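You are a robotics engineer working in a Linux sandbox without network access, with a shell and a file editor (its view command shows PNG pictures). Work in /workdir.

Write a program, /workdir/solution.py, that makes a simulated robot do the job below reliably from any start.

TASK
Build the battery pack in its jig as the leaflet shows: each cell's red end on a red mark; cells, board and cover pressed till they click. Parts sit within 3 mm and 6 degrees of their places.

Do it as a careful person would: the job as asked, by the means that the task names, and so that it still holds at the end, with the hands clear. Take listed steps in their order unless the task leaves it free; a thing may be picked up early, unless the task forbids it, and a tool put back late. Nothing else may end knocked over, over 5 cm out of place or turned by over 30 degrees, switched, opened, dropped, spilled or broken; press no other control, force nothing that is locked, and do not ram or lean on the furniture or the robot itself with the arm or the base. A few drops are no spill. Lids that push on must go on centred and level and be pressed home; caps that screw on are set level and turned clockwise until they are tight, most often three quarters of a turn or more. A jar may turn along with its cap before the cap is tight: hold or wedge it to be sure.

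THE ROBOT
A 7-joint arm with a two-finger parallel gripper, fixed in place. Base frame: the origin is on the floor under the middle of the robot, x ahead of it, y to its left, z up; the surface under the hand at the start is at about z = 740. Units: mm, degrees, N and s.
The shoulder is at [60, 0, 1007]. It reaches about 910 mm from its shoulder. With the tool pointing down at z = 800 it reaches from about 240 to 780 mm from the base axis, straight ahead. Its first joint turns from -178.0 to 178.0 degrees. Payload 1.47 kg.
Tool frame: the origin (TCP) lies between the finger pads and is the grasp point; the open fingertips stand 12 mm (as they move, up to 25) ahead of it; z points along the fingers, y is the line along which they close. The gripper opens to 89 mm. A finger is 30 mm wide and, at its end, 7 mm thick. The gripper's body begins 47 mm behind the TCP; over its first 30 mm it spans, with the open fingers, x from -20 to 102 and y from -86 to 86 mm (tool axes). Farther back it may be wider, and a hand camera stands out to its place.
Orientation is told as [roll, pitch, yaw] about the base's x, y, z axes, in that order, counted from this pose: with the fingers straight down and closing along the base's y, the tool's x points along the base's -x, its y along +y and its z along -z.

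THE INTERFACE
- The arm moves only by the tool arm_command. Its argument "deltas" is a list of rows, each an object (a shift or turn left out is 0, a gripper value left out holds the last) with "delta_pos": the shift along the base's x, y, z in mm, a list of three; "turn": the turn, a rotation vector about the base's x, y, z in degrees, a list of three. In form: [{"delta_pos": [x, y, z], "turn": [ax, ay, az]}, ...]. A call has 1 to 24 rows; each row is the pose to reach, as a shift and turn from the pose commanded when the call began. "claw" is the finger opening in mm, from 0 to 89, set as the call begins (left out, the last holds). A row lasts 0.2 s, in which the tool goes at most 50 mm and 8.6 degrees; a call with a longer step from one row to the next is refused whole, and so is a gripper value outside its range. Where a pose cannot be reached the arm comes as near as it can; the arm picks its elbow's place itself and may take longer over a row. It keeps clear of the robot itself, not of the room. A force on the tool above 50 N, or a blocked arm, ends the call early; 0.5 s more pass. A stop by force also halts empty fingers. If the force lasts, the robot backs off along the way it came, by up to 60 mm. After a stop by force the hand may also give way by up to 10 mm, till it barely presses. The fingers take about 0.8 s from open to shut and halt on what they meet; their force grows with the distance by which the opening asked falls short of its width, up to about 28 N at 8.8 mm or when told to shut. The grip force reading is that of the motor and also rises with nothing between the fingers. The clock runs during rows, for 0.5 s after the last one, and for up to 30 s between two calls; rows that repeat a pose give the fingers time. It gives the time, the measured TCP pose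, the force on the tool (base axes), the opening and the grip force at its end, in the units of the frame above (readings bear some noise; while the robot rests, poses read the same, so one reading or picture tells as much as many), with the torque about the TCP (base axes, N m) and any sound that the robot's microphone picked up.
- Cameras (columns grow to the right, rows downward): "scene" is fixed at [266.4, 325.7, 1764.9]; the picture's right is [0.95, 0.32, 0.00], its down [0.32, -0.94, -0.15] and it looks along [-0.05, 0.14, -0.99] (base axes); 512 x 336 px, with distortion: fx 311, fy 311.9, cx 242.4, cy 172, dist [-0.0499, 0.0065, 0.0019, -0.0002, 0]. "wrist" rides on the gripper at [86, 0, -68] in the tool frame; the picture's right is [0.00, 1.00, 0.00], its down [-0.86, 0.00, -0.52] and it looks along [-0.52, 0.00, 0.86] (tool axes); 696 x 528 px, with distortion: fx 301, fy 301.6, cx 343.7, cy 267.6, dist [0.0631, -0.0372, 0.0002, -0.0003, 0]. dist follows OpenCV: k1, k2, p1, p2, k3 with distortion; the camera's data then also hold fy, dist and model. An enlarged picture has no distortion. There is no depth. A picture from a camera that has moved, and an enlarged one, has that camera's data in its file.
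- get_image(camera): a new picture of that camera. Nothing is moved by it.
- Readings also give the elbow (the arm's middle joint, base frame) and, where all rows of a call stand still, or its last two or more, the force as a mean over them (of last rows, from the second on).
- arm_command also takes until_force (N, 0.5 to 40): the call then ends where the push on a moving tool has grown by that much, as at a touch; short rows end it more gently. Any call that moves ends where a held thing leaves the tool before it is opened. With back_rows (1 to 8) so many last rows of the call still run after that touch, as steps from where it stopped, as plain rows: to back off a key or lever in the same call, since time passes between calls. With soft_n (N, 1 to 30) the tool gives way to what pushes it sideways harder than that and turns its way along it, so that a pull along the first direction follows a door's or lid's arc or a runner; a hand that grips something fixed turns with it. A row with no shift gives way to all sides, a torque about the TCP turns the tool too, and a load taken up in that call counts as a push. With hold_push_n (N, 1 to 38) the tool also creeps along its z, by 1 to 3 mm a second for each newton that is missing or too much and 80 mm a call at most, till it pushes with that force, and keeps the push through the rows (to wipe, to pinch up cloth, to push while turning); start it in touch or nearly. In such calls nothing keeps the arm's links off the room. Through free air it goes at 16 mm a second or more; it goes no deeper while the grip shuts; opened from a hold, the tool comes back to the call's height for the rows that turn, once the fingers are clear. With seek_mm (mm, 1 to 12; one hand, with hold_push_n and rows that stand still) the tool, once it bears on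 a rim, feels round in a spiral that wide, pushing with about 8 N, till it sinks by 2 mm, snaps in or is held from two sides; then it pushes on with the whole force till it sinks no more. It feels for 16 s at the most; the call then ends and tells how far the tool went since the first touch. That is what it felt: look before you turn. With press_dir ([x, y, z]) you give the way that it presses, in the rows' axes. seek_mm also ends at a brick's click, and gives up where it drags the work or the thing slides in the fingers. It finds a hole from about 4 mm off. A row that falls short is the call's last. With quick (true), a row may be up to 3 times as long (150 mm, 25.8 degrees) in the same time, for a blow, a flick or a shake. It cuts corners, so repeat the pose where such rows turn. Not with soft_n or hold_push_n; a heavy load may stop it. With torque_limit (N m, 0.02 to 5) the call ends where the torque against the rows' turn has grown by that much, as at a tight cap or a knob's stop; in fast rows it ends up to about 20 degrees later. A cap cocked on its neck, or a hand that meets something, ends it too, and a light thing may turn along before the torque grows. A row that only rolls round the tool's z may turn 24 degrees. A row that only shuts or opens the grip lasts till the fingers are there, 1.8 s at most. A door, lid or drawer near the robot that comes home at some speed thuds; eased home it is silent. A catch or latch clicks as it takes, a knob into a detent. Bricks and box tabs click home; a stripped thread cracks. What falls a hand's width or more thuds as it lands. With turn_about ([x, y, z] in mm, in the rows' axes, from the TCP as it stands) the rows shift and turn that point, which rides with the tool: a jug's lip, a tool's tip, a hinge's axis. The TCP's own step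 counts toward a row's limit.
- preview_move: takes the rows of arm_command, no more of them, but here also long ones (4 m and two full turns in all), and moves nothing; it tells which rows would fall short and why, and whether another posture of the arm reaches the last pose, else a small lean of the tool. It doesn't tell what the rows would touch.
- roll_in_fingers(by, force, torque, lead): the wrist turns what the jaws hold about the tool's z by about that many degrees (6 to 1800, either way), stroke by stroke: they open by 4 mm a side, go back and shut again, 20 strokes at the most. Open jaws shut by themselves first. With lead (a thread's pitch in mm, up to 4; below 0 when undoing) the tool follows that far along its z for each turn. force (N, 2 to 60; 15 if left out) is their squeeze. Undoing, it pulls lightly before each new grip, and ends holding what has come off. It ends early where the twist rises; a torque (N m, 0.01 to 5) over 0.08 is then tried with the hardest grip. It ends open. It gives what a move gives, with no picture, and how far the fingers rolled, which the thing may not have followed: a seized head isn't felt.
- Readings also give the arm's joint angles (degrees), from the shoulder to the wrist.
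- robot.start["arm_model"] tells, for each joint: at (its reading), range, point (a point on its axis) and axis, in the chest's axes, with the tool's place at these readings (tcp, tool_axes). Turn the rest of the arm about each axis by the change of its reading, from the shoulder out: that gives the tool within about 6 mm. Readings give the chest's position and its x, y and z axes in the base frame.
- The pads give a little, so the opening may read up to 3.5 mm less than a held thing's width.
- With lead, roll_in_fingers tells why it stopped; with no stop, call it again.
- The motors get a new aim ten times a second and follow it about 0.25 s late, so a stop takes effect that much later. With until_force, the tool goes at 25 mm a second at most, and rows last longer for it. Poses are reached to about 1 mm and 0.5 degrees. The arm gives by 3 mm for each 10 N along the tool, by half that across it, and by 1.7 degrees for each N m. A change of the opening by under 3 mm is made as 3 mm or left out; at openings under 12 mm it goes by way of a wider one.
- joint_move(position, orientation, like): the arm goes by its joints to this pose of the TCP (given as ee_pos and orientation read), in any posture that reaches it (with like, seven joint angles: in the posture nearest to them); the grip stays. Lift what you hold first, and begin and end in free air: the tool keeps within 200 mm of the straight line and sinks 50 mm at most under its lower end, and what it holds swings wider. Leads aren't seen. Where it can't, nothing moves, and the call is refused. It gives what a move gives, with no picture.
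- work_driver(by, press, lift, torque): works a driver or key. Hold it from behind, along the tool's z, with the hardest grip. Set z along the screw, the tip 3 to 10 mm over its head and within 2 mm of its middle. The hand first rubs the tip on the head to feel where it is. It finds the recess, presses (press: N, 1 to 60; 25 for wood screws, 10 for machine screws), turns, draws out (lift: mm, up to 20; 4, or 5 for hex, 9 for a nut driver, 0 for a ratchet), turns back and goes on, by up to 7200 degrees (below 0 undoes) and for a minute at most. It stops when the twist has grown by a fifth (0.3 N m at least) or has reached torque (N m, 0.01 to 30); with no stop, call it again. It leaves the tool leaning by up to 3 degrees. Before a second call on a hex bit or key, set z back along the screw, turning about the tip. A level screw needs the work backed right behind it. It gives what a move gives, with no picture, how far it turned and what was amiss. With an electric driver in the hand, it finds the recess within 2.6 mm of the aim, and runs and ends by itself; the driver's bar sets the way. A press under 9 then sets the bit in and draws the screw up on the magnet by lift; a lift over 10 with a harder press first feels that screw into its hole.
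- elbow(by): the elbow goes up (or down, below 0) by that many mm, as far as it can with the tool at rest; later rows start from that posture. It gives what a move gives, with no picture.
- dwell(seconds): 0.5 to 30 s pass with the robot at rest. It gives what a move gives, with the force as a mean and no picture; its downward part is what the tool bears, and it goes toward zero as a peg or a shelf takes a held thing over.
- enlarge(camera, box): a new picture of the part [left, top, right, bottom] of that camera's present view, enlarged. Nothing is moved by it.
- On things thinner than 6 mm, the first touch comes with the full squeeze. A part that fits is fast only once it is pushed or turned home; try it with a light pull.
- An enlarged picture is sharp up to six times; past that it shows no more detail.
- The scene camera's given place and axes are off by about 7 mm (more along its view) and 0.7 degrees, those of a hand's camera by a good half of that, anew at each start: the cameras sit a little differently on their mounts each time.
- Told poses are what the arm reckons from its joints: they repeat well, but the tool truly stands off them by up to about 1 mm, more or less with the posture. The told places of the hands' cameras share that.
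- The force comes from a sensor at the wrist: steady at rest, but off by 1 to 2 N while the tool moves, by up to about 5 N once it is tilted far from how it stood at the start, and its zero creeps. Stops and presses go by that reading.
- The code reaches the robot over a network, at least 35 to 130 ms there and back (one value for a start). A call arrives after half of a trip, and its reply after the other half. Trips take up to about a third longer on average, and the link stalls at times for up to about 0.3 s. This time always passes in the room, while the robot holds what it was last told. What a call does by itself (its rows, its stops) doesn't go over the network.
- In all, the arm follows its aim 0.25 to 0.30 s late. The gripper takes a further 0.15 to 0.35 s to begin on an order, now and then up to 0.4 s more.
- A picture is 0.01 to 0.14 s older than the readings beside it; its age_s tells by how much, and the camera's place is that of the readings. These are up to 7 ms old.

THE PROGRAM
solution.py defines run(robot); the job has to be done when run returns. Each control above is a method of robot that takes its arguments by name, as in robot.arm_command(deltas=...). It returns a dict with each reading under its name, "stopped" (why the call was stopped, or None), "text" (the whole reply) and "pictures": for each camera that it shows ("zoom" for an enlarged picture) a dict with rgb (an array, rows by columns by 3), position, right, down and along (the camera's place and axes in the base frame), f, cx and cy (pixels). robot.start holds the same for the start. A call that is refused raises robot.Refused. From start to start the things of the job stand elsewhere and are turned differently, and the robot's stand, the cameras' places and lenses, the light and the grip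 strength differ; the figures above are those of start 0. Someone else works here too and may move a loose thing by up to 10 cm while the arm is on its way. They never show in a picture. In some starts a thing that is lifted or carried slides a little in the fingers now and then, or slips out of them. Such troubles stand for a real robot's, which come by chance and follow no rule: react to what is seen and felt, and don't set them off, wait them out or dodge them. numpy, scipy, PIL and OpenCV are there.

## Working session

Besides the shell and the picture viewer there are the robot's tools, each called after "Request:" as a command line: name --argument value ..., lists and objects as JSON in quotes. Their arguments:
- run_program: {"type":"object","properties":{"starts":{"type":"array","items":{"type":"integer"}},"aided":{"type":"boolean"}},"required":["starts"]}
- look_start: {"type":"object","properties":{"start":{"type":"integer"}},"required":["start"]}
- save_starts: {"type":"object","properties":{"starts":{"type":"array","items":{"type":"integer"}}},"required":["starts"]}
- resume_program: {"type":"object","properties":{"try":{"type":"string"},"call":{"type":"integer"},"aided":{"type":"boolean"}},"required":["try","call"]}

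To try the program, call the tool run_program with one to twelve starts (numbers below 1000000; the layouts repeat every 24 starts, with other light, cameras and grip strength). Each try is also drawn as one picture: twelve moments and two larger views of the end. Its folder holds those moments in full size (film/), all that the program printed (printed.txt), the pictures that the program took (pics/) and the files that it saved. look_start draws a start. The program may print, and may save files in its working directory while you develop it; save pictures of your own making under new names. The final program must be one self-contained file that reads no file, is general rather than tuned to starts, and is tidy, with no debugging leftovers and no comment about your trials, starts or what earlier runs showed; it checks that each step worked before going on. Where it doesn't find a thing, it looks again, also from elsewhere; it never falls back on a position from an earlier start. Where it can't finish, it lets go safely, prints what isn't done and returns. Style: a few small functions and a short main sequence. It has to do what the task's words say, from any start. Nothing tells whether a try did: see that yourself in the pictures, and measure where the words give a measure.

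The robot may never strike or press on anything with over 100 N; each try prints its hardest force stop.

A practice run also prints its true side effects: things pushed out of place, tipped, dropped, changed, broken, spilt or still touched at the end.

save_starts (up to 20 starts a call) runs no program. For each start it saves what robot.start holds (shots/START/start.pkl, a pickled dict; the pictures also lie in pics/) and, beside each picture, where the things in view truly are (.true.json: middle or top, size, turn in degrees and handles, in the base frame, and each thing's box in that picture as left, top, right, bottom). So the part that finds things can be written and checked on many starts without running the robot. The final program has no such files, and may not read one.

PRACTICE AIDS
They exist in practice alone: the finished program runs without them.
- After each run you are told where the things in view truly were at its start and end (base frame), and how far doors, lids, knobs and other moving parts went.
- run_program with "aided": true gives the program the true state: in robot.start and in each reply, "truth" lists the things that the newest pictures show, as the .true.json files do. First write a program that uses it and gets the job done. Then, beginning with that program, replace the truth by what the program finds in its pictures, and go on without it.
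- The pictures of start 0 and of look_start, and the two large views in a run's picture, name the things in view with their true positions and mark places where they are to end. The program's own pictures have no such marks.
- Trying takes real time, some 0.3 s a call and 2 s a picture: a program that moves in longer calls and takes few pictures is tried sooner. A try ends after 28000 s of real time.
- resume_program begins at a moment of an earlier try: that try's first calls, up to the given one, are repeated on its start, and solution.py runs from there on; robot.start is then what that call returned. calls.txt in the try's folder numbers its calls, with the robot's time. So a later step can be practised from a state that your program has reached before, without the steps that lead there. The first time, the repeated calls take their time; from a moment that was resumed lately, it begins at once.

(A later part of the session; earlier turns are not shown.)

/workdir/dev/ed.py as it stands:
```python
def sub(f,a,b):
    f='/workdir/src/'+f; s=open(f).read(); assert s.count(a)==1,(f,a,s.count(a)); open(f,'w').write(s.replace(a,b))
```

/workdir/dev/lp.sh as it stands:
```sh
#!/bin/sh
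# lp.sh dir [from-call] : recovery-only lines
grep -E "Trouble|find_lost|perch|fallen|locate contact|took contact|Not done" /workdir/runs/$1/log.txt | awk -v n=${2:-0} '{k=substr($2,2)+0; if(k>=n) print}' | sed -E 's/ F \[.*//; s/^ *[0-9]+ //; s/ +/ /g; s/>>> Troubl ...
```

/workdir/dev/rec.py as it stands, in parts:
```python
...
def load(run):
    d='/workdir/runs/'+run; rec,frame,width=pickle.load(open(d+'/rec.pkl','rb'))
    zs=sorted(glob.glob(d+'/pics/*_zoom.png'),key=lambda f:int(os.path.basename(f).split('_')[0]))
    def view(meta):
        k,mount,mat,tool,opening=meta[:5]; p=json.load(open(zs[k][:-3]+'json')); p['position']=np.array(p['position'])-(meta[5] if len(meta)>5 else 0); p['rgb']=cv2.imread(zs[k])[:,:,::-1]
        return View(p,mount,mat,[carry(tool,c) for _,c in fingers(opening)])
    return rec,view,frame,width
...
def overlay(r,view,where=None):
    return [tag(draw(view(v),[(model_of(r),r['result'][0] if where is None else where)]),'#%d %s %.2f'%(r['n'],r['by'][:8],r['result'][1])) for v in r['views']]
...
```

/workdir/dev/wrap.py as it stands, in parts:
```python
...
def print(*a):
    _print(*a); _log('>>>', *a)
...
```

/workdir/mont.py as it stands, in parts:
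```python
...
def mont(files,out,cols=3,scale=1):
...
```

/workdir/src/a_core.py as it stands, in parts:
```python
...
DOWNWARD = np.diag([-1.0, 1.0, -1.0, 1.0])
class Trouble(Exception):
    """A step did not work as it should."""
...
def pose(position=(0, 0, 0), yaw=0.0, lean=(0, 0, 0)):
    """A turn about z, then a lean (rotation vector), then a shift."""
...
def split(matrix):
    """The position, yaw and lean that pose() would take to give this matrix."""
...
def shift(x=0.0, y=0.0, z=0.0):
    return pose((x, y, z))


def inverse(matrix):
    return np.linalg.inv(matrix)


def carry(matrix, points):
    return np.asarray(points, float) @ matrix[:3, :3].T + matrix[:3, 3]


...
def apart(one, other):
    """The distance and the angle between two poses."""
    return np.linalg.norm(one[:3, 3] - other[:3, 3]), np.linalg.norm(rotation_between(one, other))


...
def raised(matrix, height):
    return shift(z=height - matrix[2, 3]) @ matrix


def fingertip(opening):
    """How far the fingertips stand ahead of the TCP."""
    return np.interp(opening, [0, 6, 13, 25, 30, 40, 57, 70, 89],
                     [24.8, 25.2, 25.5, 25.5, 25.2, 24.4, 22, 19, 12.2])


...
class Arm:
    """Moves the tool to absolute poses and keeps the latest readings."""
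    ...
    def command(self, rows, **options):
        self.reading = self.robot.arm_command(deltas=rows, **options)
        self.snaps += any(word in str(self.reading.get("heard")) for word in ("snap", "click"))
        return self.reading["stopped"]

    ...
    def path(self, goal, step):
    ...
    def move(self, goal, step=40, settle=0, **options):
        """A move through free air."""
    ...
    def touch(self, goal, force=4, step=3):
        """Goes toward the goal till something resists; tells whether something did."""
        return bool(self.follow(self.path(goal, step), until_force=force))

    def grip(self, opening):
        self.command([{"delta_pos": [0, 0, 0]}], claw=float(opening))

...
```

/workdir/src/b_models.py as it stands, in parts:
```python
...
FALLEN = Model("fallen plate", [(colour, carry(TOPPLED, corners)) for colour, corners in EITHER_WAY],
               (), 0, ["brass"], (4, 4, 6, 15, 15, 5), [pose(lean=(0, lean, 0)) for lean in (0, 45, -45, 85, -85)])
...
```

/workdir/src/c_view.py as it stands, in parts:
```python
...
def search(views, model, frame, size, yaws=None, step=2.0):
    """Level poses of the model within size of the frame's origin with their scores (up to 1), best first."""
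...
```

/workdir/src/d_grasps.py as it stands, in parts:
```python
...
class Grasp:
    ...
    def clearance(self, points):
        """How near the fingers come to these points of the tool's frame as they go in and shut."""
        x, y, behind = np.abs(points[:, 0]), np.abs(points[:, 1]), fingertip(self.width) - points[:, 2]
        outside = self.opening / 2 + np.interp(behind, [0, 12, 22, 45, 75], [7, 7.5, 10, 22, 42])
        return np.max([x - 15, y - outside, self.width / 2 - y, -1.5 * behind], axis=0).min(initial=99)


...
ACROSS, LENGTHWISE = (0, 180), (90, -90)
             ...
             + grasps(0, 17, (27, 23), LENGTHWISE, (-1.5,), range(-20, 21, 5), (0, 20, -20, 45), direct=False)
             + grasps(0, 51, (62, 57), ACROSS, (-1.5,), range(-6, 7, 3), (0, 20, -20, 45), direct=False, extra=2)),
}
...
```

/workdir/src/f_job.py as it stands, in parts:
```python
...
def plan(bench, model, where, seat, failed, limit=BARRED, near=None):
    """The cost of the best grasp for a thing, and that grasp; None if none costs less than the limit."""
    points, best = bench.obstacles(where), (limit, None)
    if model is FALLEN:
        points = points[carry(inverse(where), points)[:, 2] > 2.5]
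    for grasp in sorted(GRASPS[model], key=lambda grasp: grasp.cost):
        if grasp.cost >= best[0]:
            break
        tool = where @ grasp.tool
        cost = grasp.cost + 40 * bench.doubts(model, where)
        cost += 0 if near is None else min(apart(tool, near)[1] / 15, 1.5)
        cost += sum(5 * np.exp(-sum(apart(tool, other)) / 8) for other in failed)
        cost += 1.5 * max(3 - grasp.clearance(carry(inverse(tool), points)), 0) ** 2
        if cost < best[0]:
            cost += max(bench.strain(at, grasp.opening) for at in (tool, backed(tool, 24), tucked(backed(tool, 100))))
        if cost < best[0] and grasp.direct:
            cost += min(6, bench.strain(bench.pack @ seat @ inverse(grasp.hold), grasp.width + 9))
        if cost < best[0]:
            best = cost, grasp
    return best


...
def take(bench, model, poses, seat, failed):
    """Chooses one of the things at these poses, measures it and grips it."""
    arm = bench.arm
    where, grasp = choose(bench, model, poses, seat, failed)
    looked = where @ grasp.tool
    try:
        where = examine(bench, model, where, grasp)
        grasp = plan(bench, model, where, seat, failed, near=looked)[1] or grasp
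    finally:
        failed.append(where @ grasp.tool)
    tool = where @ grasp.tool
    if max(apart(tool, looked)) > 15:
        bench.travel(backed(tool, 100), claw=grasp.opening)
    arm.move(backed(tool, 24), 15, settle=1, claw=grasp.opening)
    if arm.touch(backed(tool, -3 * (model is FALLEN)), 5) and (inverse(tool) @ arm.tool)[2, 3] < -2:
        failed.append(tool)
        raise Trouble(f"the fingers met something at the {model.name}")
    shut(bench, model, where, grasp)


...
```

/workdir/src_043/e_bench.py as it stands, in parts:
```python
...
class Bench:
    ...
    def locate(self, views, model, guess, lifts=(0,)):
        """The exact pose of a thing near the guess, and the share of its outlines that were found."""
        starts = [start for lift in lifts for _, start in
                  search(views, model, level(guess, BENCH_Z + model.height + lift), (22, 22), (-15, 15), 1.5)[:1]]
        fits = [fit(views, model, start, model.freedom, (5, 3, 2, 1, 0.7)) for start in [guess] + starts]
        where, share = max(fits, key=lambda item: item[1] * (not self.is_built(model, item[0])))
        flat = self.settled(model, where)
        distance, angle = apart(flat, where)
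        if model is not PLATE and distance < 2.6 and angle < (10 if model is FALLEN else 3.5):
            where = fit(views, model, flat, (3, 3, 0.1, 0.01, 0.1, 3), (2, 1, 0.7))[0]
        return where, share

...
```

```bash
cd /workdir && for s in 13 16; do echo == $s; dev/lp.sh 054_start$s 0 190 | grep -vE "perch|locate P|took P"; done
```

```text
== 13
#81 !! TEST DROP at 0.72
#110 !! the P is not where it was seen
#157 find_lost (([-450.5, 232.4, 9.7, 11.5, 3.8, -7.8]), [-0.09, 0.19, 0.98])
#173 locate F share 0.85 [-450.4 232.4 9.7 11.3 3.4 -7.6]
#177 !! the fingers did not shut on the F
#218 find_lost (([-458.4, 231.8, 9.8, 11.2, 2.3, -6.7]), [-0.06, 0.19, 0.98])
#234 locate F share 0.86 [-458.2 231.7 9.9 11.5 3.5 -6.5]
#238 !! the fingers did not shut on the F
#286 find_lost (([-466.5, 230.6, 9.6, 10.8, 3.3, -6.1]), [-0.08, 0.18, 0.98])
#302 locate F share 0.85 [-466.5 230.7 9.5 10.8 2.5 -6.2]
#306 !! the fingers did not shut on the F
#353 find_lost (([-474.7, 230.8, 9.9, 10.7, 3.8, -5.2]), [-0.08, 0.18, 0.98])
#369 locate F share 0.86 [-474.6 230.9 9.7 10.6 1.8 -5.6]
#372 took F w 17.2 cost 6.0 STAGE [ 0. 0. 24. 0. 0. -90.] room 59 stretch 251
#386 locate F share 0.78 [-515. 173.2 3.9 0. -0. 5.1]
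#389 took F w 51.1 cost 2.4 direct [ 6. 0. 21.3 0. 0. 0. ] room 59 stretch 250
#402 !! the fingers did not shut on the F
#481 find_lost (([-403.1, 103.9, 19.2, 0.2, -1.7, 18.1]), [0.03, -0.01, 1.0])
#497 locate F share 0.77 [-403.3 103.9 19.7 -1.7 5.3 17.9]
#500 took F w 51.1 cost 0.9 direct [ 6. 0. 21.3 0. 0. 0. ] room 70 stretch 194
#512 took F w 51.1 cost 12.6 direct [22.4 0. 14.2 0. 66. 0. ] room 18 stretch 489
#562 !! TEST DROP at 0.81
#593 !! the P is not where it was seen
#639 find_lost (([-372.3, 308.7, 20.9, 13.1, -0. , 18. ]), [0.07, 0.22, 0.97])
#655 locate F share 0.88 [-372.3 308.8 20.7 11.6 3.7 -161.8]
#661 took F w 51.1 cost 2.4 direct [ 6. 0. 21.3 0. 0. 0. ] room 60 stretch 331
#674 took F w 51.1 cost 12.6 direct [22.4 0. 14.2 0. 66. 0. ] room 22 stretch 352
#725 !! TEST DROP at 1.00
#755 !! the P is not where it was seen
#797 find_lost (([-366.7, 298.2, 19.3, 10.3, 4.3, 1.6]), [-0.07, 0.18, 0.98])
#813 locate F share 0.82 [-366.6 298.3 19.1 10.5 4.8 -178.2]
#815 !! the fingers met something at the F
#854 find_lost (([-366.8, 298.6, 19.4, 10.4, 4.7, 1.5]), [-0.08, 0.18, 0.98])
#873 locate F share 0.74 [-366.6 298.6 19.8 10.9 -2.8 -179. ]
#877 !! the fingers did not shut on the F
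#917 find_lost (([-356.1, 297.9, 19.6, 10.6, 3.6, -3.8]), [-0.07, 0.18, 0.98])
#933 locate F share 0.88 [-355.8 297.9 19.3 10.9 5.3 176.4]
#935 !! the fingers met something at the F
#979 find_lost (([-356. , 297.8, 19.4, 10.6, 4.1, -3.8]), [-0.08, 0.18, 0.98])
#995 locate F share 0.82 [-355.8 297.7 19.2 10.5 5. 176.2]
#999 !! the fingers did not shut on the F
#1038 find_lost (([-364.6, 295. , 20.5, 10.3, 6.5, -2.6]), [-0.12, 0.17, 0.98])
#1054 locate F share 0.89 [-364.1 295. 19. 9.8 2.3 176.9]
#1062 took F w 17.2 cost 12.0 STAGE [ 0. -16.3 27.6 -20. -0. -90. ] room 20 stretch 277
#1079 locate F share 0.98 [-514.3 173.1 3.9 -0. 0. 5.2]
#1082 took F w 51.1 cost 0.9 direct [ 6. 0. 21.3 0. 0. 0. ] room 59 stretch 250
#1094 took F w 51.1 cost 12.6 direct [22.4 0. 14.2 0. 66. 0. ] room 22 stretch 352
== 16
#81 !! TEST DROP at 0.49
#112 !! the P is not where it was seen
#157 find_lost (([-338. , 313.3, 7. , 15.4, 7.9, -9.1]), [-0.18, 0.24, 0.95])
#166 locate F share 0.88 [-338.1 313.3 7.1 15.4 6.7 170.9]
#169 took F w 17.2 cost 6.0 STAGE [ 0. 0. 24. 0. 0. 90.] room 47 stretch 444
#183 locate F share 0.68 [-510.1 195.5 5.3 -0.8 -10.4 -177.9]
#189 !! the fingers met something at the F
#260 find_lost (([-510.7, 195.4, 3.1, -0.8, 3.5, 1.1]), [-0.06, -0.01, 1.0])
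#269 locate F share 0.73 [-510.7 195.5 3.9 -0. -0. -179.4]
#273 !! the fingers did not shut on the F
#324 find_lost (([-450.9, 182.5, 3. , -1.4, 5.1, 4.7]), [-0.09, -0.02, 1.0])
#333 locate F share 0.67 [-450.8 182.7 3.9 0. -0. -174.7]
#336 took F w 51.3 cost 0.9 direct [ 6. 0. 21.3 0. 0. 0. ] room 59 stretch 353
#348 took F w 51.3 cost 12.6 direct [22.4 0. 14.2 0. 66. 0. ] room 10 stretch 317
#369 !! the held thing left the tool
#407 find_lost (([-417.4, 179.5, 2.8, 4.4, 2.9, -49.2]), [-0.09, 0.01, 1.0])
#416 locate F share 0.68 [-417.4 179.5 3.9 -0. -0. 130.5]
#423 !! a pose is out of reach
#466 find_lost (([-417.7, 179.4, 2.9, 2.4, 1.5, -49.4]), [-0.05, 0.01, 1.0])
#475 locate F share 0.81 [-417.7 179.5 3.9 -0. -0. 130.4]
#478 took F w 17.2 cost 6.0 STAGE [ 0. 0. 24. 0. 0. 90.] room 61 stretch 354
#481 !! the held thing left the tool
#520 find_lost (([-497.5, 195.1, 2.7, 0.3, 3.3, -10.1]), [-0.06, -0.0, 1.0])
#529 locate F share 0.74 [-497.7 195.3 3.9 0. 0. -10.1]
#536 took F w 51.5 cost 2.4 direct [ 6. 0. 21.3 0. 0. 0. ] room 59 stretch 365
#548 took F w 51.3 cost 12.6 direct [22.4 0. 14.2 0. 66. 0. ] room 10 stretch 318
#611 !! natural stopped in row 5: the held thing left the tool
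#643 !! the P is not where it was seen
#701 find_lost (([-279.1, 349.8, -0.4, -0.1, -4.2, 0.3]), [0.07, -0.0, 1.0])
#710 locate F share 0.67 [-279.3 349.8 -0.1 -0. -0. -179.7]
#713 took F w 51.3 cost 15.2 STAGE [ 7.9 0. 25.3 0. 45. 0. ] room 31 stretch 524
#730 locate F share 0.72 [-510.4 195.6 3.9 -0. 0. 1.8]
#733 took F w 51.3 cost 2.4 direct [ 6. 0. 21.3 0. 0. 0. ] room 59 stretch 367
#736 !! the held thing left the tool
#777 find_lost (([-454.2, 255.7, -0.2, 5.7, 1. , -84.3]), [-0.1, -0.01, 0.99])
#787 locate F share 0.77 [-454.3 255.8 -0.2 -0. -0. 95.8]
#790 took F w 51.3 cost 0.9 direct [ 6. 0. 21.3 0. 0. 0. ] room 55 stretch 433
#805 took F w 51.3 cost 12.6 direct [22.4 0. 14.2 0. 66. 0. ] room 11 stretch 318
#871 !! TEST DROP at 0.53
#902 !! the P is not where it was seen
#960 find_lost (([-233.4, 357.3, 2.8, -0.2, 4. , -0.5]), [-0.07, -0.0, 1.0])
#978 locate F share 0.72 [-233.6 357.3 3.9 -0. 0. 179.6]
#985 took F w 51.3 cost 13.4 STAGE [-3.2 0. 25.1 0. 20. 0. ] room 53 stretch 551
#989 !! the held thing left the tool
#1028 find_lost (([-304.8, 206.5, 6.8, 0.8, 4.9, -19.1]), [-0.08, -0.01, 1.0])
#1044 locate F share 0.80 [-304.3 205.8 3.9 -0. -0. 161.3]
#1051 took F w 17.2 cost 9.8 STAGE [ 0. 1.3 27.6 20. -0. 90. ] room 27 stretch 497
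#1065 locate F share 0.62 [-511. 196.8 5. -0.2 -11.2 -178.4]
#1067 !! the fingers met something at the F
#1121 find_lost (([-511.3, 196.7, 2.8, -1.1, 2.7, 1. ]), [-0.05, -0.02, 1.0])
#1138 locate F share 0.62 [-511.2 196.8 4.6 0.2 -10.5 -178.6]
#1140 !! the fingers met something at the F
#1208 find_lost (([-511.4, 196.7, 3.1, -1.1, 4.1, 1. ]), [-0.07, -0.02, 1.0])
#1226 locate F share 0.71 [-511.2 196.8 3.9 -0. -0. -178.9]
#1229 took F w 51.3 cost 2.4 direct [ 6. 0. 21.3 0. 0. 0. ] room 59 stretch 368
#1234 !! the held thing left the tool
#1273 find_lost (([-358.4, 114.6, 0.3, -2.9, 6.5, 24.5]), [-0.12, 0.0, 0.99])
#1282 locate F share 0.78 [-358.5 114.6 -0.1 0. -0. 24.5]
#1285 took F w 51.3 cost 0.9 direct [ 6. 0. 21.3 0. 0. 0. ] room 55 stretch 309
#1288 !! the held thing left the tool
#1326 find_lost (([-355.8, 108. , -0.1, -3. , 6.7, 24.8]), [-0.13, 0.0, 0.99])
#1335 locate F share 0.69 [-355.8 108. -0.1 -0. 0. 24.5]
#1343 took F w 51.3 cost 0.9 direct [ 6. 0. 21.3 0. 0. 0. ] room 55 stretch 304
#1346 !! the held thing left the tool
#1385 find_lost (([-465. , 277.7, 0.1, 5.9, 3.6, -59.8]), [-0.12, -0.0, 0.99])
#1401 locate F share 0.77 [-465.1 277.7 -0.1 0. 0. -59.8]
#1408 took F w 51.3 cost 2.4 direct [ 6. 0. 21.3 0. 0. 0. ] room 55 stretch 444
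#1420 took F w 51.3 cost 12.6 direct [22.4 0. 14.2 0. 66. 0. ] room 18 stretch 441
#1425 !! the held thing left the tool
#1463 find_lost (([-493.7, 195.9, 2.9, 0.6, 4.8, -8.4]), [-0.09, -0.0, 1.0])
#1481 locate F share 0.63 [-493.5 196. 4.9 -2.3 -12.3 171.6]
#1488 took F w 50.4 cost 9.9 STAGE [-3. 0. 21.3 0. 0. 0. ] room 56 stretch 381
#1492 !! the held thing left the tool
#1533 find_lost (([-380.4, 162.1, 5.7, 2.8, 16. , -54. ]), [-0.2, -0.19, 0.96])
#1549 locate F share 0.90 [-380.5 162.2 5.8 1.2 14.8 126.3]
#1553 !! the fingers did not shut on the F
#1593 find_lost (([-383.6, 170.8, 6. , 1.3, 16.5, -52.9]), [-0.19, -0.21, 0.96])
#1609 locate F share 0.91 [-383.8 171. 6.4 1.2 16.5 127.3]
#1612 took F w 16.8 cost 6.0 STAGE [ 0. 0. 24. 0. 0. -90.] room 46 stretch 370
#1626 locate F share 0.85 [-511.8 196.5 3.9 -0. 0. 1.9]
#1629 took F w 51.3 cost 2.4 direct [ 6. 0. 21.3 0. 0. 0. ] room 59 stretch 368
#1641 took F w 51.3 cost 12.6 direct [22.4 0. 14.2 0. 66. 0. ] room 18 stretch 440
```

```bash
cd /workdir && for s in 3 13 16 7; do echo == $s; grep -B1 "fingers met" runs/054_start$s/log.txt | grep touch | sed -E 's/^ *[0-9]+ //; s/ +/ /g'; done; grep -m2 survey runs/054_start3/log.txt | tail -1 | cut -c1-200; grep -B3 -A3 "passed its limit" runs/054_start16/log.txt | cut -c1-220; sed -n 1,60p dev/rec.py
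```

```text
== 3
#165 touch True tool-goal [ 0.4 -0. 6.9] z 765.2 F [ 0.2 -0.3 1.1]
#233 touch True tool-goal [-0.1 0.1 6.7] z 765.0 F [-0.4 -0.2 0.9]
#652 touch True tool-goal [0. 7. 7.5] z 772.4 F [-1.1 -0.6 -0.7]
#709 touch True tool-goal [0.4 7.3 7.5] z 772.4 F [-0.6 -0.5 -0.4]
#776 touch True tool-goal [0.6 0.1 8.5] z 769.4 F [-0.5 -0.2 1.4]
#845 touch True tool-goal [0.2 6.8 7.5] z 772.4 F [-0.8 -0.3 -0.7]
#901 touch True tool-goal [-0.3 -7.6 7.6] z 772.5 F [-0.7 2. 0.5]
== 13
#815 touch True tool-goal [-1.1 -0.5 5.3] z 788.7 F [-0.3 -0.1 0.5]
#935 touch True tool-goal [-0.9 -0.2 5.4] z 788.9 F [ 0. -0.3 0.2]
== 16
#189 touch True tool-goal [-1.1 0. 5.8] z 771.8 F [0.3 0. 0.6]
#1067 touch True tool-goal [-0.7 0.2 5.1] z 768.1 F [0.4 0.8 0.5]
#1140 touch True tool-goal [-0.9 -0.2 5. ] z 767.7 F [1.3 0.8 0.8]
== 7
#211 touch True tool-goal [ 2.9 -1.6 5.3] z 788.4 F [-0.4 0.2 0.8]
#260 touch True tool-goal [ 2.9 -1.6 5.2] z 788.3 F [0.2 0.7 1.5]
#729 touch True tool-goal [-2.8 -5.8 9. ] z 778.0 F [0.5 1. 1.1]
#848 touch True tool-goal [-2.2 1.2 8.5] z 774.7 F [ 0.3 -0.1 1. ]
#906 touch True tool-goal [-2.1 1. 8.3] z 774.5 F [ 0.7 -0.4 0.6]
#1149 touch True tool-goal [-2.5 -5. 9. ] z 777.9 F [0.8 1.2 1.1]
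   33 #37 survey jig [-492  317   12  -22] | shell tray [-514  121    0   -1] | cell tray [-244  118    0   -1] | plate tray [-184  313    0   -4] | shell [-514  166    3   -1] | cell [-371  159    9 
 1929 #1542   perch [-399.   108.6   19.    -0.     0.     0.9]
 1938 #1549   locate fallen plate share 0.90 [-380.5  162.2    5.8    1.2   14.8  126.3] moved [ 0.2  0.   0.1 -0.1  1.9  0.1]
 1942 #1551   touch True tool-goal [1.  0.1 3.9] z 770.0 F [0.1 0.6 1. ]
 1942 #1552    HEARD/STOP None stopped in row 1: the force on the tool passed its limit at 50 N (the readings are from after the stop); the commanded pose is now the measured one [1.  0.4 3.1] [75.0, 14.6, -4.4, 134.9, 2
 1945 #1553 >>> Trouble: the fingers did not shut on the fallen plate
 1951 #1556   straighten J[72, -8, -1, 106, 0, 81, -19] el -0
 1954 #1564 survey jig [-428  355   12   15] | shell tray [-510  152    0    1] | cell tray [-198  127    0    0] | plate tray [-186  327    0    0] | cell [-147  111   12   76] | cell [-251  180   11   -1] | cell [-320 
import sys,json; sys.path.insert(0,'/workdir/dev')
from t_cal import *
MODELS={m.name:m for m in list(globals().values()) if isinstance(m,Model)}
def load(run):
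    d='/workdir/runs/'+run; rec,frame,width=pickle.load(open(d+'/rec.pkl','rb'))
    zs=sorted(glob.glob(d+'/pics/*_zoom.png'),key=lambda f:int(os.path.basename(f).split('_')[0]))
    def view(meta):
        k,mount,mat,tool,opening=meta[:5]; p=json.load(open(zs[k][:-3]+'json')); p['position']=np.array(p['position'])-(meta[5] if len(meta)>5 else 0); p['rgb']=cv2.imread(zs[k])[:,:,::-1]
        return View(p,mount,mat,[carry(tool,c) for _,c in fingers(opening)])
    return rec,view,frame,width
def model_of(r):
    m=MODELS[r['name']]; b=[(MODELS[n],s) for n,s in r['built']]
    if r['by'] in('inspect',): return m.among(b[1:])
    if r['name']=='jig' and r['by']!='pick_out': return m.among(b)
    return m
def overlay(r,view,where=None):
    return [tag(draw(view(v),[(model_of(r),r['result'][0] if where is None else where)]),'#%d %s %.2f'%(r['n'],r['by'][:8],r['result'][1])) for v in r['views']]
if __name__=='__main__':
    rec,view,frame,width=load(sys.argv[1]); ims=[]
    for a in sys.argv[2:]:
        n,_,name=a.partition(':'); rs=[r for r in rec if r['n']==int(n) and r['name'].startswith(name) and r['by']!='pick_out']
        ims+=overlay(max(rs,key=lambda r:r['result'][1]),view)
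    mont(ims,'/workdir/pics/a.png',3 if len(ims)>4 else 2,.95)
```

```bash
cd /workdir && cp solution.py /tmp/sol_054.py && cat > solution.py <<'E'
import numpy as np
def run(robot):
    s = robot.start
    print({k: s[k] for k in ('ee_pos', 'orientation', 'gripper_width', 'force', 'moment', 'stopped')})
    robot.get_image(camera='wrist'); robot.enlarge(camera='wrist', box=[150, 230, 546, 528])
    for k in range(3):
        r = robot.arm_command(deltas=[{'delta_pos': [0, 0, -1]}] * 3)
        print({k: r[k] for k in ('ee_pos', 'gripper_width', 'force', 'moment', 'stopped')})
E
```

```text
(no output)
```

Request:
resume_program --try "054_start3" --call 165

```text
start 3: the program ran to its end; ended at 198 s after 5 calls; force stops 0; side effects: bp jig is still touched; picture: runs/055_start3/film.png
truly, at the start (base frame, mm): battery jig middle [5.0, 625.0, 749.0], turned 159.0 degrees; battery shell middle [-15.0, 474.0, 756.0], turned 0.0 degrees; contact plate middle [251.0, 660.0, 753.0], turned -4.0 degrees; contact plate middle [292.0, 658.0, 753.0], turned -4.0 degrees; protection board middle [435.0, 608.0, 746.0], turned 101.0 degrees; battery cover middle [-15.0, 386.0, 751.0], turned 0.0 degrees; lithium cell middle [428.0, 376.0, 749.0], turned -120.0 degrees; lithium cell middle [425.0, 435.0, 749.0], turned -127.0 degrees; lithium cell middle [205.0, 430.0, 753.0], turned 180.0 degrees; lithium cell middle [305.0, 430.0, 753.0], turned 0.0 degrees; lithium cell middle [128.0, 470.0, 749.0], turned -96.0 degrees; lithium cell middle [305.0, 482.0, 753.0], turned 180.0 degrees; shell tray middle [-15.0, 430.0, 743.0], turned 0.0 degrees; cell tray middle [255.0, 430.0, 747.0], turned 0.0 degrees
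truly, at the end (base frame, mm): battery jig middle [5.0, 625.0, 749.0], turned 159.0 degrees; battery shell middle [5.0, 625.0, 764.0], turned -21.0 degrees; contact plate middle [151.0, 665.0, 741.0], turned -115.0 degrees; protection board middle [435.0, 608.0, 746.0], turned 101.0 degrees; battery cover middle [-15.0, 386.0, 751.0], turned 0.0 degrees; lithium cell middle [428.0, 376.0, 749.0], turned -120.0 degrees; lithium cell middle [425.0, 435.0, 749.0], turned -127.0 degrees; lithium cell middle [205.0, 430.0, 753.0], turned 180.0 degrees; lithium cell middle [305.0, 430.0, 753.0], turned 0.0 degrees; lithium cell middle [305.0, 482.0, 753.0], turned 180.0 degrees; plate tray middle [311.0, 624.0, 746.0], turned -4.0 degrees; battery leaflet middle [72.0, 839.0, 873.0], turned -2.0 degrees; cell tray middle [255.0, 430.0, 747.0], turned 0.0 degrees; shell tray middle [-15.0, 430.0, 743.0], turned 0.0 degrees; label printer middle [-238.0, 755.0, 802.0], turned 0.0 degrees
{'ee_pos': [147.4, 666.9, 765.1], 'orientation': [-0.1, 0.1, 155.2], 'gripper_width': 61.9, 'force': [0.2, -0.3, 1.1], 'moment': [-0.03, 0.05, 0.02], 'stopped': "stopped in row 9: the force on the tool changed by as much as was asked; the commanded pose now lies on the row's line, as far along as the tool got"}
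{'ee_pos': [147.5, 666.9, 765.1], 'gripper_width': 61.9, 'force': [0.2, 0.2, 2.6], 'moment': [-0.09, 0.05, 0.02], 'stopped': None}
{'ee_pos': [147.5, 667.0, 765.0], 'gripper_width': 62.3, 'force': [0.3, -0.4, 4.1], 'moment': [-0.13, 0.09, 0.03], 'stopped': None}
{'ee_pos': [147.6, 667.1, 764.9], 'gripper_width': 62.3, 'force': [0.2, -1.2, 5.3], 'moment': [-0.2, 0.12, 0.01], 'stopped': None}
```

```bash
cd /workdir && python - <<'E'
import json,glob
f=sorted(glob.glob('shots/3/**/*.true.json',recursive=True))[0]
d=json.load(open(f))
for t in (d if isinstance(d,list) else d.get('things',d)):
    if 'jig' in str(t) or 'plate' in str(t)[:40]: print(t)
E
ls runs/055_start3/pics
```

```text
{'name': 'battery jig', 'centre': [5.0, 625.0, 749.0], 'size': [264.0, 92.0, 19.0], 'yaw': 159.0, 'tilt': 0, 'foot_top_z': [740.0, 759.0], 'box': [160, 103, 242, 170]}
{'name': 'contact plate', 'centre': [251.0, 660.0, 753.0], 'size': [2.0, 51.0, 17.0], 'yaw': -4.0, 'tilt': 0, 'foot_top_z': [744.0, 761.0]}
{'name': 'contact plate', 'centre': [292.0, 658.0, 753.0], 'size': [2.0, 51.0, 17.0], 'yaw': -4.0, 'tilt': 0, 'foot_top_z': [744.0, 761.0]}
193_wrist.json
193_wrist.png
194_zoom.json
194_zoom.png
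```

View /workdir/runs/055_start3/pics/193_wrist.png

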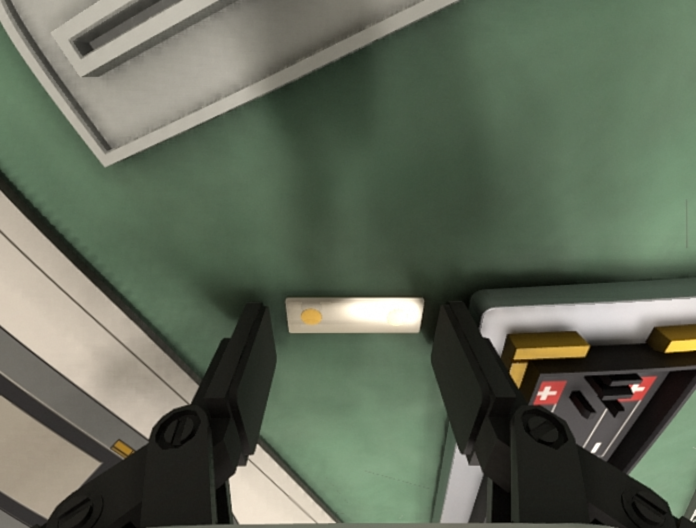

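```bash
cd /workdir/dev && cat > ov1.py <<'E'
from rec import *
ims=[]
for a in sys.argv[2:]:
    run,n,name,ks=a.split(':'); rec,view,frame,width=load(run)
    rs=[r for r in rec if r['n']==int(n) and r['name'].startswith(name) and r['by']!='pick_out']
    o=overlay(max(rs,key=lambda r:r['result'][1]),view); ims+=[o[int(k)] for k in ks.split(',')]
mont(ims,'/workdir/pics/a.png',int(sys.argv[1]),2.1/int(sys.argv[1]))
E
python ov1.py 4 054_start7:675:fallen:1,-1 054_start13:173:fallen:1,-1 054_start13:813:fallen:1,-1 054_start16:183:fallen:0,-1 054_start16:1549:fallen:1,-1 054_start7:157:fallen:1,-1
```

```text
(no output)
```

View /workdir/pics/a.png

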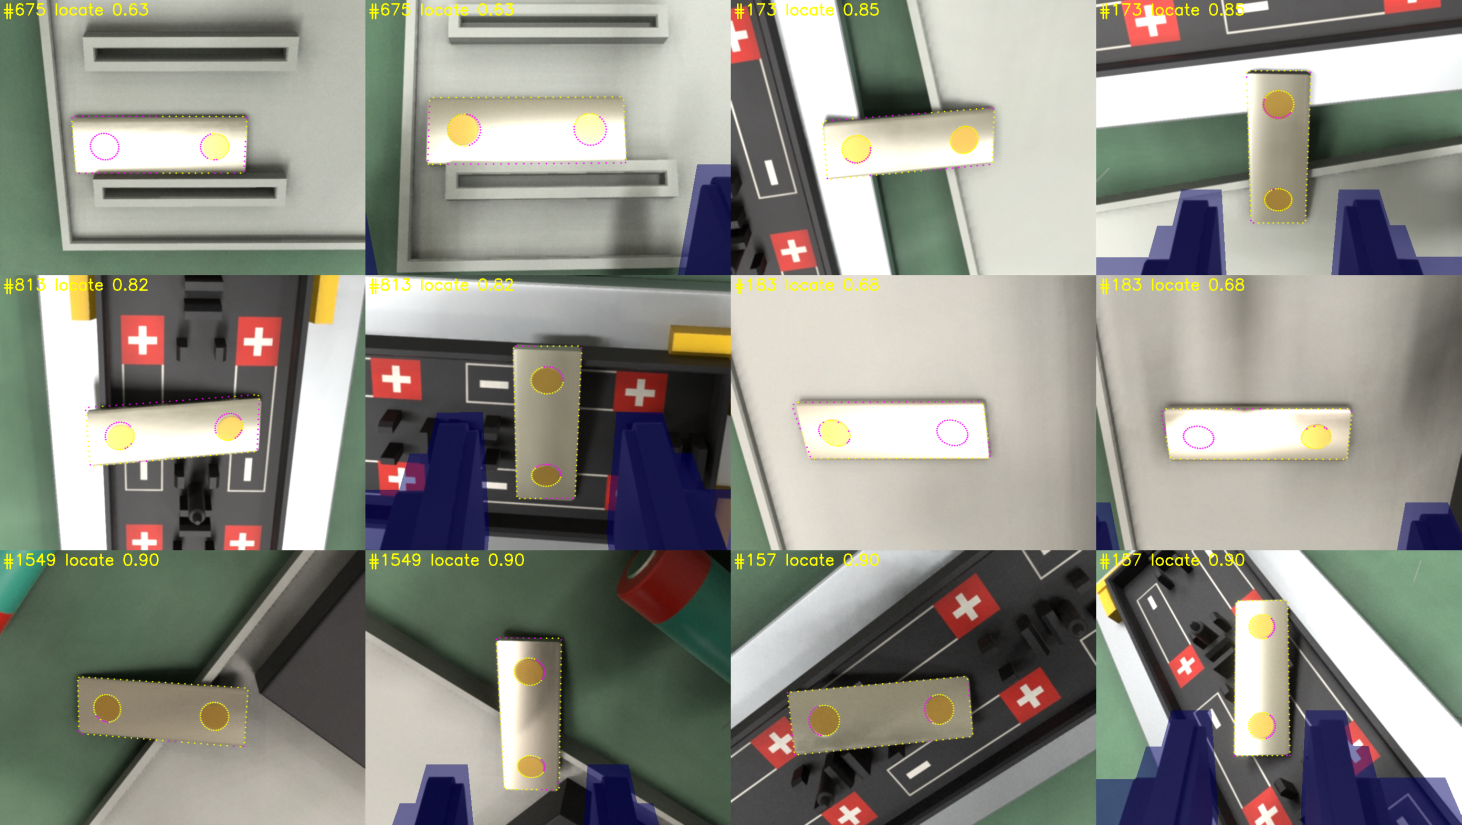

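```bash
cd /workdir && python - <<'E'
import glob,re,collections
S=collections.defaultdict(lambda:[0,0]); K=collections.defaultdict(lambda:[0,0]); T=[]
for f in sorted(glob.glob('runs/0[2-5]*_start*/log.txt')):
    s=int(re.search(r'start(\d+)',f).group(1)); kind=None
    for l in open(f):
        m=re.search(r'^\s*(\d+) #\d+\s+took ([a-z ]+) w ([\d.]+)(.*)',l)
        if m:
            kind=m.group(2)+(' low' if ' 66. ' in l else ' %d'%round(float(m.group(3))/10) if 'fallen' in l else ''); S[s][0]+=1; K[kind][0]+=1; t0=int(m.group(1))
        if 'HEARD/STOP' in l and 'left the tool' in l and kind:
            S[s][1]+=1; K[kind][1]+=1; T.append(int(l.split()[0])-t0); kind=None
print(' '.join('%d:%d/%d'%(s,v[1],v[0]) for s,v in sorted(S.items())))
print({k:'%d/%d'%(v[1],v[0]) for k,v in K.items()}); print(sorted(T))
E
```

```text
0:0/26 1:0/36 2:1/14 3:4/53 4:4/49 5:1/15 6:4/50 7:0/55 8:0/17 9:1/39 10:3/61 11:1/52 12:0/14 13:4/50 14:0/15 15:2/15 16:13/51 17:0/28 18:10/61 19:0/19 20:6/62 21:0/34 22:0/28 23:1/31 24:0/14 25:0/13 26:1/14 27:0/22 28:0/1 30:0/5 35:1/6 48:0/14 49:0/14 50:1/14 51:1/4 52:0/14 53:2/17 54:0/14 55:1/2 56:1/1 57:0/14 58:0/13 59:2/17
{'shell': '7/122', 'contact plate': '11/336', 'cell': '12/269', 'board': '4/89', 'cover': '3/36', 'fallen plate 5': '15/93', 'fallen plate 2': '4/33', 'fallen plate low': '5/60', 'tumbled board': '4/50'}
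[0, 0, 0, 0, 0, 0, 0, 0, 0, 0, 0, 0, 0, 1, 1, 1, 1, 1, 1, 1, 1, 1, 1, 1, 1, 1, 2, 2, 2, 2, 2, 2, 2, 2, 2, 2, 2, 2, 2, 2, 2, 2, 2, 2, 2, 2, 3, 3, 4, 5, 5, 7, 8, 8, 9, 9, 9, 11, 21, 21, 97, 110, 148, 175, 414]
```

```bash
cd /workdir && python - <<'E'
import glob,re,pickle,os,numpy as np
seen=set()
for f in sorted(glob.glob('runs/0[2-5]*_start*/log.txt')):
    j=os.path.dirname(f)+'/joints.pkl'
    if not os.path.exists(j): continue
    J={r[0]:r for r in pickle.load(open(j,'rb'))}; kind=None
    for l in open(f):
        m=re.search(r'^\s*(\d+) #(\d+)\s+took ([a-z ]+) w ([\d.]+)(.*)',l)
        if m: kind=m.group(3); n0=int(m.group(2)); t0=int(m.group(1))
        if 'HEARD/STOP' in l and 'left the tool' in l and kind:
            n=int(l.split()[1][1:]); d=np.array(J[n][4])-np.array(J[n0][4])
            if kind not in('fallen plate','tumbled board'): print(f[5:-8],kind,'dz %.0f dxy %.0f t %d'%(d[2],np.hypot(*d[:2]),int(l.split()[0])-t0), re.search(r'row \d+',l).group(0))
            kind=None
E
```

```text
028_start18 shell dz 65 dxy 0 t 0 row 5
029_start18 board dz 65 dxy 0 t 0 row 5
029_start20 cell dz 65 dxy 1 t 0 row 5
029_start20 cell dz 65 dxy 520 t 2 row 15
029_start26 cover dz 64 dxy 185 t 1 row 5
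031_start18 shell dz 65 dxy 146 t 2 row 6
031_start18 board dz 63 dxy 125 t 2 row 4
033_start6 board dz 63 dxy 111 t 2 row 4
034_start50 cover dz 65 dxy 119 t 2 row 4
034_start51 contact plate dz 60 dxy 185 t 4 row 6
034_start53 cell dz 64 dxy 126 t 2 row 4
034_start53 cell dz 60 dxy 234 t 2 row 7
034_start55 contact plate dz 58 dxy 191 t 8 row 3
034_start56 shell dz 65 dxy 153 t 1 row 5
034_start59 cell dz 60 dxy 95 t 2 row 3
034_start59 cell dz 63 dxy 296 t 2 row 16
035_start11 contact plate dz 16 dxy 231 t 148 row 1
035_start3 contact plate dz 12 dxy 259 t 414 row 1
035_start4 shell dz 63 dxy 32 t 1 row 1
054_start13 contact plate dz 1 dxy 234 t 110 row 1
054_start16 contact plate dz 60 dxy 140 t 1 row 5
054_start3 contact plate dz 60 dxy 103 t 2 row 3
```

```bash
cd /workdir && cat src/*.py > solution.py && python - <<'E'
import pickle,sys,numpy as np
rec,frame,width=pickle.load(open('runs/054_start7/rec.pkl','rb'))
r=[r for r in rec if r['n']==675 and r['name'].startswith('fallen')][-1]
W=r['result'][0]; print(W.round(2))
open('solution.py','a').write('''
def run(robot):
    arm = Arm(robot); W = np.array(%r)
    arm.grip(0)
    sign = 1 if W[:3, 1] @ np.array(%r) < 0 else -1
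    tool = min((W @ pose((0, 0, 2.4), yaw) @ shift(z=fingertip(0)) @ DOWNWARD for yaw in LENGTHWISE), key=lambda t: apart(t, arm.aim)[1])
    arm.move(shift(z=40) @ tool); arm.move(shift(z=12) @ tool, settle=1)
    robot.get_image(camera='wrist')
    print(arm.touch(shift(z=-4) @ tool, 3, 1.5), arm.tool[:3, 3] - tool[:3, 3], arm.reading['force'])
    d = W[:3, 1] * sign * 20
    arm.command([{'delta_pos': (d * k / 10).tolist()} for k in range(1, 11)], hold_push_n=4)
    print(arm.tool[:3, 3] - tool[:3, 3], arm.reading['force'], arm.reading['stopped'])
    arm.aim = arm.tool; arm.move(shift(z=30) @ arm.aim)
    robot.get_image(camera='wrist')
''' % (W.tolist(), frame[:3,1].tolist()))
E
```

```text
[[-8.8000e-01 -4.8000e-01  0.0000e+00  6.3855e+02]
 [ 4.8000e-01 -8.8000e-01 -0.0000e+00  3.9780e+02]
 [ 0.0000e+00  0.0000e+00  1.0000e+00  7.4392e+02]
 [ 0.0000e+00  0.0000e+00  0.0000e+00  1.0000e+00]]
```

Request:
resume_program --try "054_start7" --call 675

```text
start 7: the program crashed; ended at 858 s after 2 calls; force stops 0; side effects: bp side is still touched; bp plate2 is still touched; picture: runs/056_start7/film.png
truly, at the start (base frame, mm): battery jig middle [465.0, 518.0, 749.0], turned 149.0 degrees; battery shell middle [325.0, 432.0, 756.0], turned -48.0 degrees; contact plate middle [622.0, 396.0, 753.0], turned -28.0 degrees; contact plate middle [659.0, 376.0, 753.0], turned -28.0 degrees; contact plate middle [696.0, 357.0, 753.0], turned -28.0 degrees; contact plate middle [733.0, 337.0, 753.0], turned -28.0 degrees; protection board middle [662.0, 265.0, 753.0], turned 153.0 degrees; battery cover middle [260.0, 373.0, 751.0], turned -48.0 degrees; lithium cell middle [294.0, 229.0, 749.0], turned 130.0 degrees; lithium cell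 middle [587.0, 130.0, 749.0], turned -135.0 degrees; lithium cell middle [444.0, 76.0, 749.0], turned 124.0 degrees; lithium cell middle [649.0, 109.0, 749.0], turned 142.0 degrees; lithium cell middle [576.0, 40.0, 749.0], turned -155.0 degrees; lithium cell middle [517.0, 194.0, 753.0], turned -45.0 degrees; cell tray middle [484.0, 195.0, 747.0], turned -45.0 degrees
truly, at the end (base frame, mm): battery jig middle [465.0, 518.0, 749.0], turned 149.0 degrees; battery shell middle [465.0, 518.0, 764.0], turned -31.0 degrees; contact plate middle [376.0, 571.0, 763.0], turned -31.0 degrees; contact plate middle [635.0, 394.0, 753.0], turned -4.0 degrees; contact plate middle [732.0, 336.0, 753.0], turned -25.0 degrees; protection board middle [665.0, 259.0, 753.0], turned 157.0 degrees; battery cover middle [260.0, 373.0, 751.0], turned -48.0 degrees; lithium cell middle [295.0, 230.0, 749.0], turned 130.0 degrees; lithium cell middle [587.0, 130.0, 749.0], turned -135.0 degrees; lithium cell middle [444.0, 76.0, 749.0], turned 124.0 degrees; lithium cell middle [649.0, 109.0, 749.0], turned 142.0 degrees; lithium cell middle [576.0, 40.0, 749.0], turned -155.0 degrees; lithium cell middle [517.0, 194.0, 753.0], turned -45.0 degrees; plate tray middle [662.0, 333.0, 746.0], turned -25.0 degrees; battery leaflet middle [691.0, 645.0, 873.0], turned -40.0 degrees; cell tray middle [484.0, 195.0, 747.0], turned -45.0 degrees
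Traceback (most recent call last):
  File "solution.py", line 1299, in run
    arm.move(shift(z=40) @ tool); arm.move(shift(z=12) @ tool, settle=1)
    ~~~~~~~~^^^^^^^^^^^^^^^^^^^^
  File "solution.py", line 146, in move
    raise Trouble("a move was stopped: " + stopped)
<run_path>.Trouble: a move was stopped: stopped in row 2: the held thing left the tool; the commanded pose is now the measured one
```

```bash
cd /workdir && sed -n 672,680p runs/054_start7/calls.txt; cat runs/056_start7/calls.txt | tail -4; grep -E "#(67[0-9]) " runs/054_start7/log.txt | cut -c1-200; grep -c . runs/054_start7/calls.txt; tail -2 runs/054_start7/log.txt
```

```text
672 856.0 s arm_command
673 856.1 s enlarge
674 858.6 s arm_command
675 861.2 s arm_command
676 862.8 s arm_command
677 864.0 s arm_command
678 865.7 s arm_command
679 868.2 s arm_command
680 871.1 s joint_move
674 851.8 s arm_command
675 854.5 s arm_command
676 856.4 s arm_command
677 857.8 s arm_command
  856 #675   locate fallen plate share 0.62 [-268.9  376.4    3.9   -0.     0.  -163.6] moved [ 0.1 -0.1  0.3 -1.6  1.2  0.5]
  861 #677   touch True tool-goal [-1.6  1.8  2.4] z 769.5 F [0.8 0.1 0.4]
  864 #679 >>> Trouble: the fingers did not shut on the fallen plate
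1209
 1532 #1210 >>> Trouble: the fingers did not shut on the fallen plate
 1534 #1211 >>> Not done: contact plate, contact plate
```

Request:
resume_program --try "054_start7" --call 673

```text
start 7: the program ran to its end; ended at 864 s after 10 calls; force stops 0; side effects: none; picture: runs/057_start7/film.png
truly, at the start (base frame, mm): battery jig middle [465.0, 518.0, 749.0], turned 149.0 degrees; battery shell middle [325.0, 432.0, 756.0], turned -48.0 degrees; contact plate middle [622.0, 396.0, 753.0], turned -28.0 degrees; contact plate middle [659.0, 376.0, 753.0], turned -28.0 degrees; contact plate middle [696.0, 357.0, 753.0], turned -28.0 degrees; contact plate middle [733.0, 337.0, 753.0], turned -28.0 degrees; protection board middle [662.0, 265.0, 753.0], turned 153.0 degrees; battery cover middle [260.0, 373.0, 751.0], turned -48.0 degrees; lithium cell middle [294.0, 229.0, 749.0], turned 130.0 degrees; lithium cell middle [587.0, 130.0, 749.0], turned -135.0 degrees; lithium cell middle [444.0, 76.0, 749.0], turned 124.0 degrees; lithium cell middle [649.0, 109.0, 749.0], turned 142.0 degrees; lithium cell middle [576.0, 40.0, 749.0], turned -155.0 degrees; lithium cell middle [517.0, 194.0, 753.0], turned -45.0 degrees; cell tray middle [484.0, 195.0, 747.0], turned -45.0 degrees
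truly, at the end (base frame, mm): battery jig middle [465.0, 518.0, 749.0], turned 149.0 degrees; battery shell middle [465.0, 518.0, 764.0], turned -31.0 degrees; contact plate middle [376.0, 571.0, 763.0], turned -31.0 degrees; contact plate middle [338.0, 415.0, 745.0], turned 45.0 degrees; contact plate middle [634.0, 399.0, 749.0], turned -28.0 degrees; contact plate middle [733.0, 337.0, 753.0], turned -28.0 degrees; protection board middle [662.0, 265.0, 753.0], turned 154.0 degrees; battery cover middle [260.0, 373.0, 751.0], turned -48.0 degrees; lithium cell middle [295.0, 230.0, 749.0], turned 130.0 degrees; lithium cell middle [587.0, 130.0, 749.0], turned -135.0 degrees; lithium cell middle [444.0, 76.0, 749.0], turned 124.0 degrees; lithium cell middle [649.0, 109.0, 749.0], turned 142.0 degrees; lithium cell middle [576.0, 40.0, 749.0], turned -155.0 degrees; lithium cell middle [517.0, 194.0, 753.0], turned -45.0 degrees; plate tray middle [662.0, 338.0, 746.0], turned -28.0 degrees; cell tray middle [484.0, 195.0, 747.0], turned -45.0 degrees
True [0.54814893 0.19563616 3.67928399] [0.7, -0.6, 0.4]
[ -8.65185107 -16.60436384   2.97928399] [2.7, 1.0, 3.6] None
```

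```bash
cd /workdir && cat src/*.py > solution.py && cat >> solution.py <<'E'

def run(robot):
    arm = Arm(robot)
    arm.move(raised(arm.aim, 850), claw=0)
    tool = pose((338, 415, 746.4), 45) @ shift(z=fingertip(0)) @ DOWNWARD
    arm.move(raised(tool, 850)); arm.move(shift(z=12) @ tool, settle=1)
    print(arm.touch(shift(z=-4) @ tool, 3, 1.5), arm.tool[:3, 3] - tool[:3, 3], arm.reading['force'])
    d = np.array([-20., 0, 0])
    arm.command([{'delta_pos': (d * k / 10).tolist()} for k in range(1, 11)], hold_push_n=4)
    print(arm.tool[:3, 3] - tool[:3, 3], arm.reading['force'], arm.reading['stopped'])
    arm.aim = arm.tool; arm.move(shift(z=60) @ arm.aim)
    robot.get_image(camera='wrist')
E
```

```text
(no output)
```

Request:
resume_program --try "054_start7" --call 673

```text
start 7: the program ran to its end; ended at 867 s after 9 calls; force stops 0; side effects: none; picture: runs/058_start7/film.png
truly, at the start (base frame, mm): battery jig middle [465.0, 518.0, 749.0], turned 149.0 degrees; battery shell middle [325.0, 432.0, 756.0], turned -48.0 degrees; contact plate middle [622.0, 396.0, 753.0], turned -28.0 degrees; contact plate middle [659.0, 376.0, 753.0], turned -28.0 degrees; contact plate middle [696.0, 357.0, 753.0], turned -28.0 degrees; contact plate middle [733.0, 337.0, 753.0], turned -28.0 degrees; protection board middle [662.0, 265.0, 753.0], turned 153.0 degrees; battery cover middle [260.0, 373.0, 751.0], turned -48.0 degrees; lithium cell middle [294.0, 229.0, 749.0], turned 130.0 degrees; lithium cell middle [587.0, 130.0, 749.0], turned -135.0 degrees; lithium cell middle [444.0, 76.0, 749.0], turned 124.0 degrees; lithium cell middle [649.0, 109.0, 749.0], turned 142.0 degrees; lithium cell middle [576.0, 40.0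, 749.0], turned -155.0 degrees; lithium cell middle [517.0, 194.0, 753.0], turned -45.0 degrees; cell tray middle [484.0, 195.0, 747.0], turned -45.0 degrees
truly, at the end (base frame, mm): battery jig middle [465.0, 518.0, 749.0], turned 149.0 degrees; battery shell middle [465.0, 518.0, 764.0], turned -31.0 degrees; contact plate middle [376.0, 571.0, 763.0], turned -31.0 degrees; contact plate middle [338.0, 415.0, 745.0], turned 45.0 degrees; contact plate middle [636.0, 402.0, 749.0], turned -28.0 degrees; contact plate middle [733.0, 337.0, 753.0], turned -28.0 degrees; protection board middle [662.0, 265.0, 753.0], turned 154.0 degrees; battery cover middle [260.0, 373.0, 751.0], turned -48.0 degrees; lithium cell middle [587.0, 130.0, 749.0], turned -135.0 degrees; lithium cell middle [444.0, 76.0, 749.0], turned 124.0 degrees; lithium cell middle [649.0, 109.0, 749.0], turned 142.0 degrees; lithium cell middle [576.0, 40.0, 749.0], turned -155.0 degrees; lithium cell middle [517.0, 194.0, 753.0], turned -45.0 degrees; shell tray middle [293.0, 403.0, 743.0], turned -48.0 degrees; cell tray middle [484.0, 195.0, 747.0], turned -45.0 degrees; plate tray middle [663.0, 338.0, 746.0], turned -28.0 degrees
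True [ 0.7 -0.1 -0.6] [0.4, -0.4, 0.3]
[-18.9   0.3  -0.6] [1.9, -0.2, 3.0] None
```

```bash
cd /workdir/dev && python - <<'E'
from ed import sub
sub('d_grasps.py', 'np.interp(behind, [0, 12, 22, 45, 75], [7, 7.5, 10, 22, 42])', 'np.interp(behind, [0, 4, 8, 22, 45, 75], [7, 8, 12, 15, 22, 42])')
sub('d_grasps.py', 'ACROSS, (-1.5,), range(-6, 7, 3), (0, 20', 'ACROSS, (-1.5,), range(-12, 13, 3), (0, 20')
sub('f_job.py', '''    if model is FALLEN:
        points = points[carry(inverse(where), points)[:, 2] > 2.5]
''', '''    layers = [(1.5, points)]
    if model is FALLEN:
        layers = [(1.5, points[carry(inverse(where), points)[:, 2] > 2.5]), (0.15, points)]
''')
sub('f_job.py', '''        cost += 1.5 * max(3 - grasp.clearance(carry(inverse(tool), points)), 0) ** 2
''', '''        cost += sum(weight * max(3 - grasp.clearance(carry(inverse(tool), layer)), 0) ** 2 for weight, layer in layers)
''')
sub('f_job.py', '''        failed.append(tool)
        raise Trouble(f"the fingers met''', '''        raise Trouble(f"the fingers met''')
sub('f_job.py', '''    tool = where @ grasp.tool
    if max(apart(tool, looked)) > 15:''', '''    tool = where @ grasp.tool
    failed += [tool, tool @ pose(yaw=180)]
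    if max(apart(tool, looked)) > 15:''')
sub('e_bench.py', '(10 if model is FALLEN else 3.5)', '(13 if model is FALLEN else 3.5)')
E
cd /workdir && ./mk.sh
```

```text
(no output)
```

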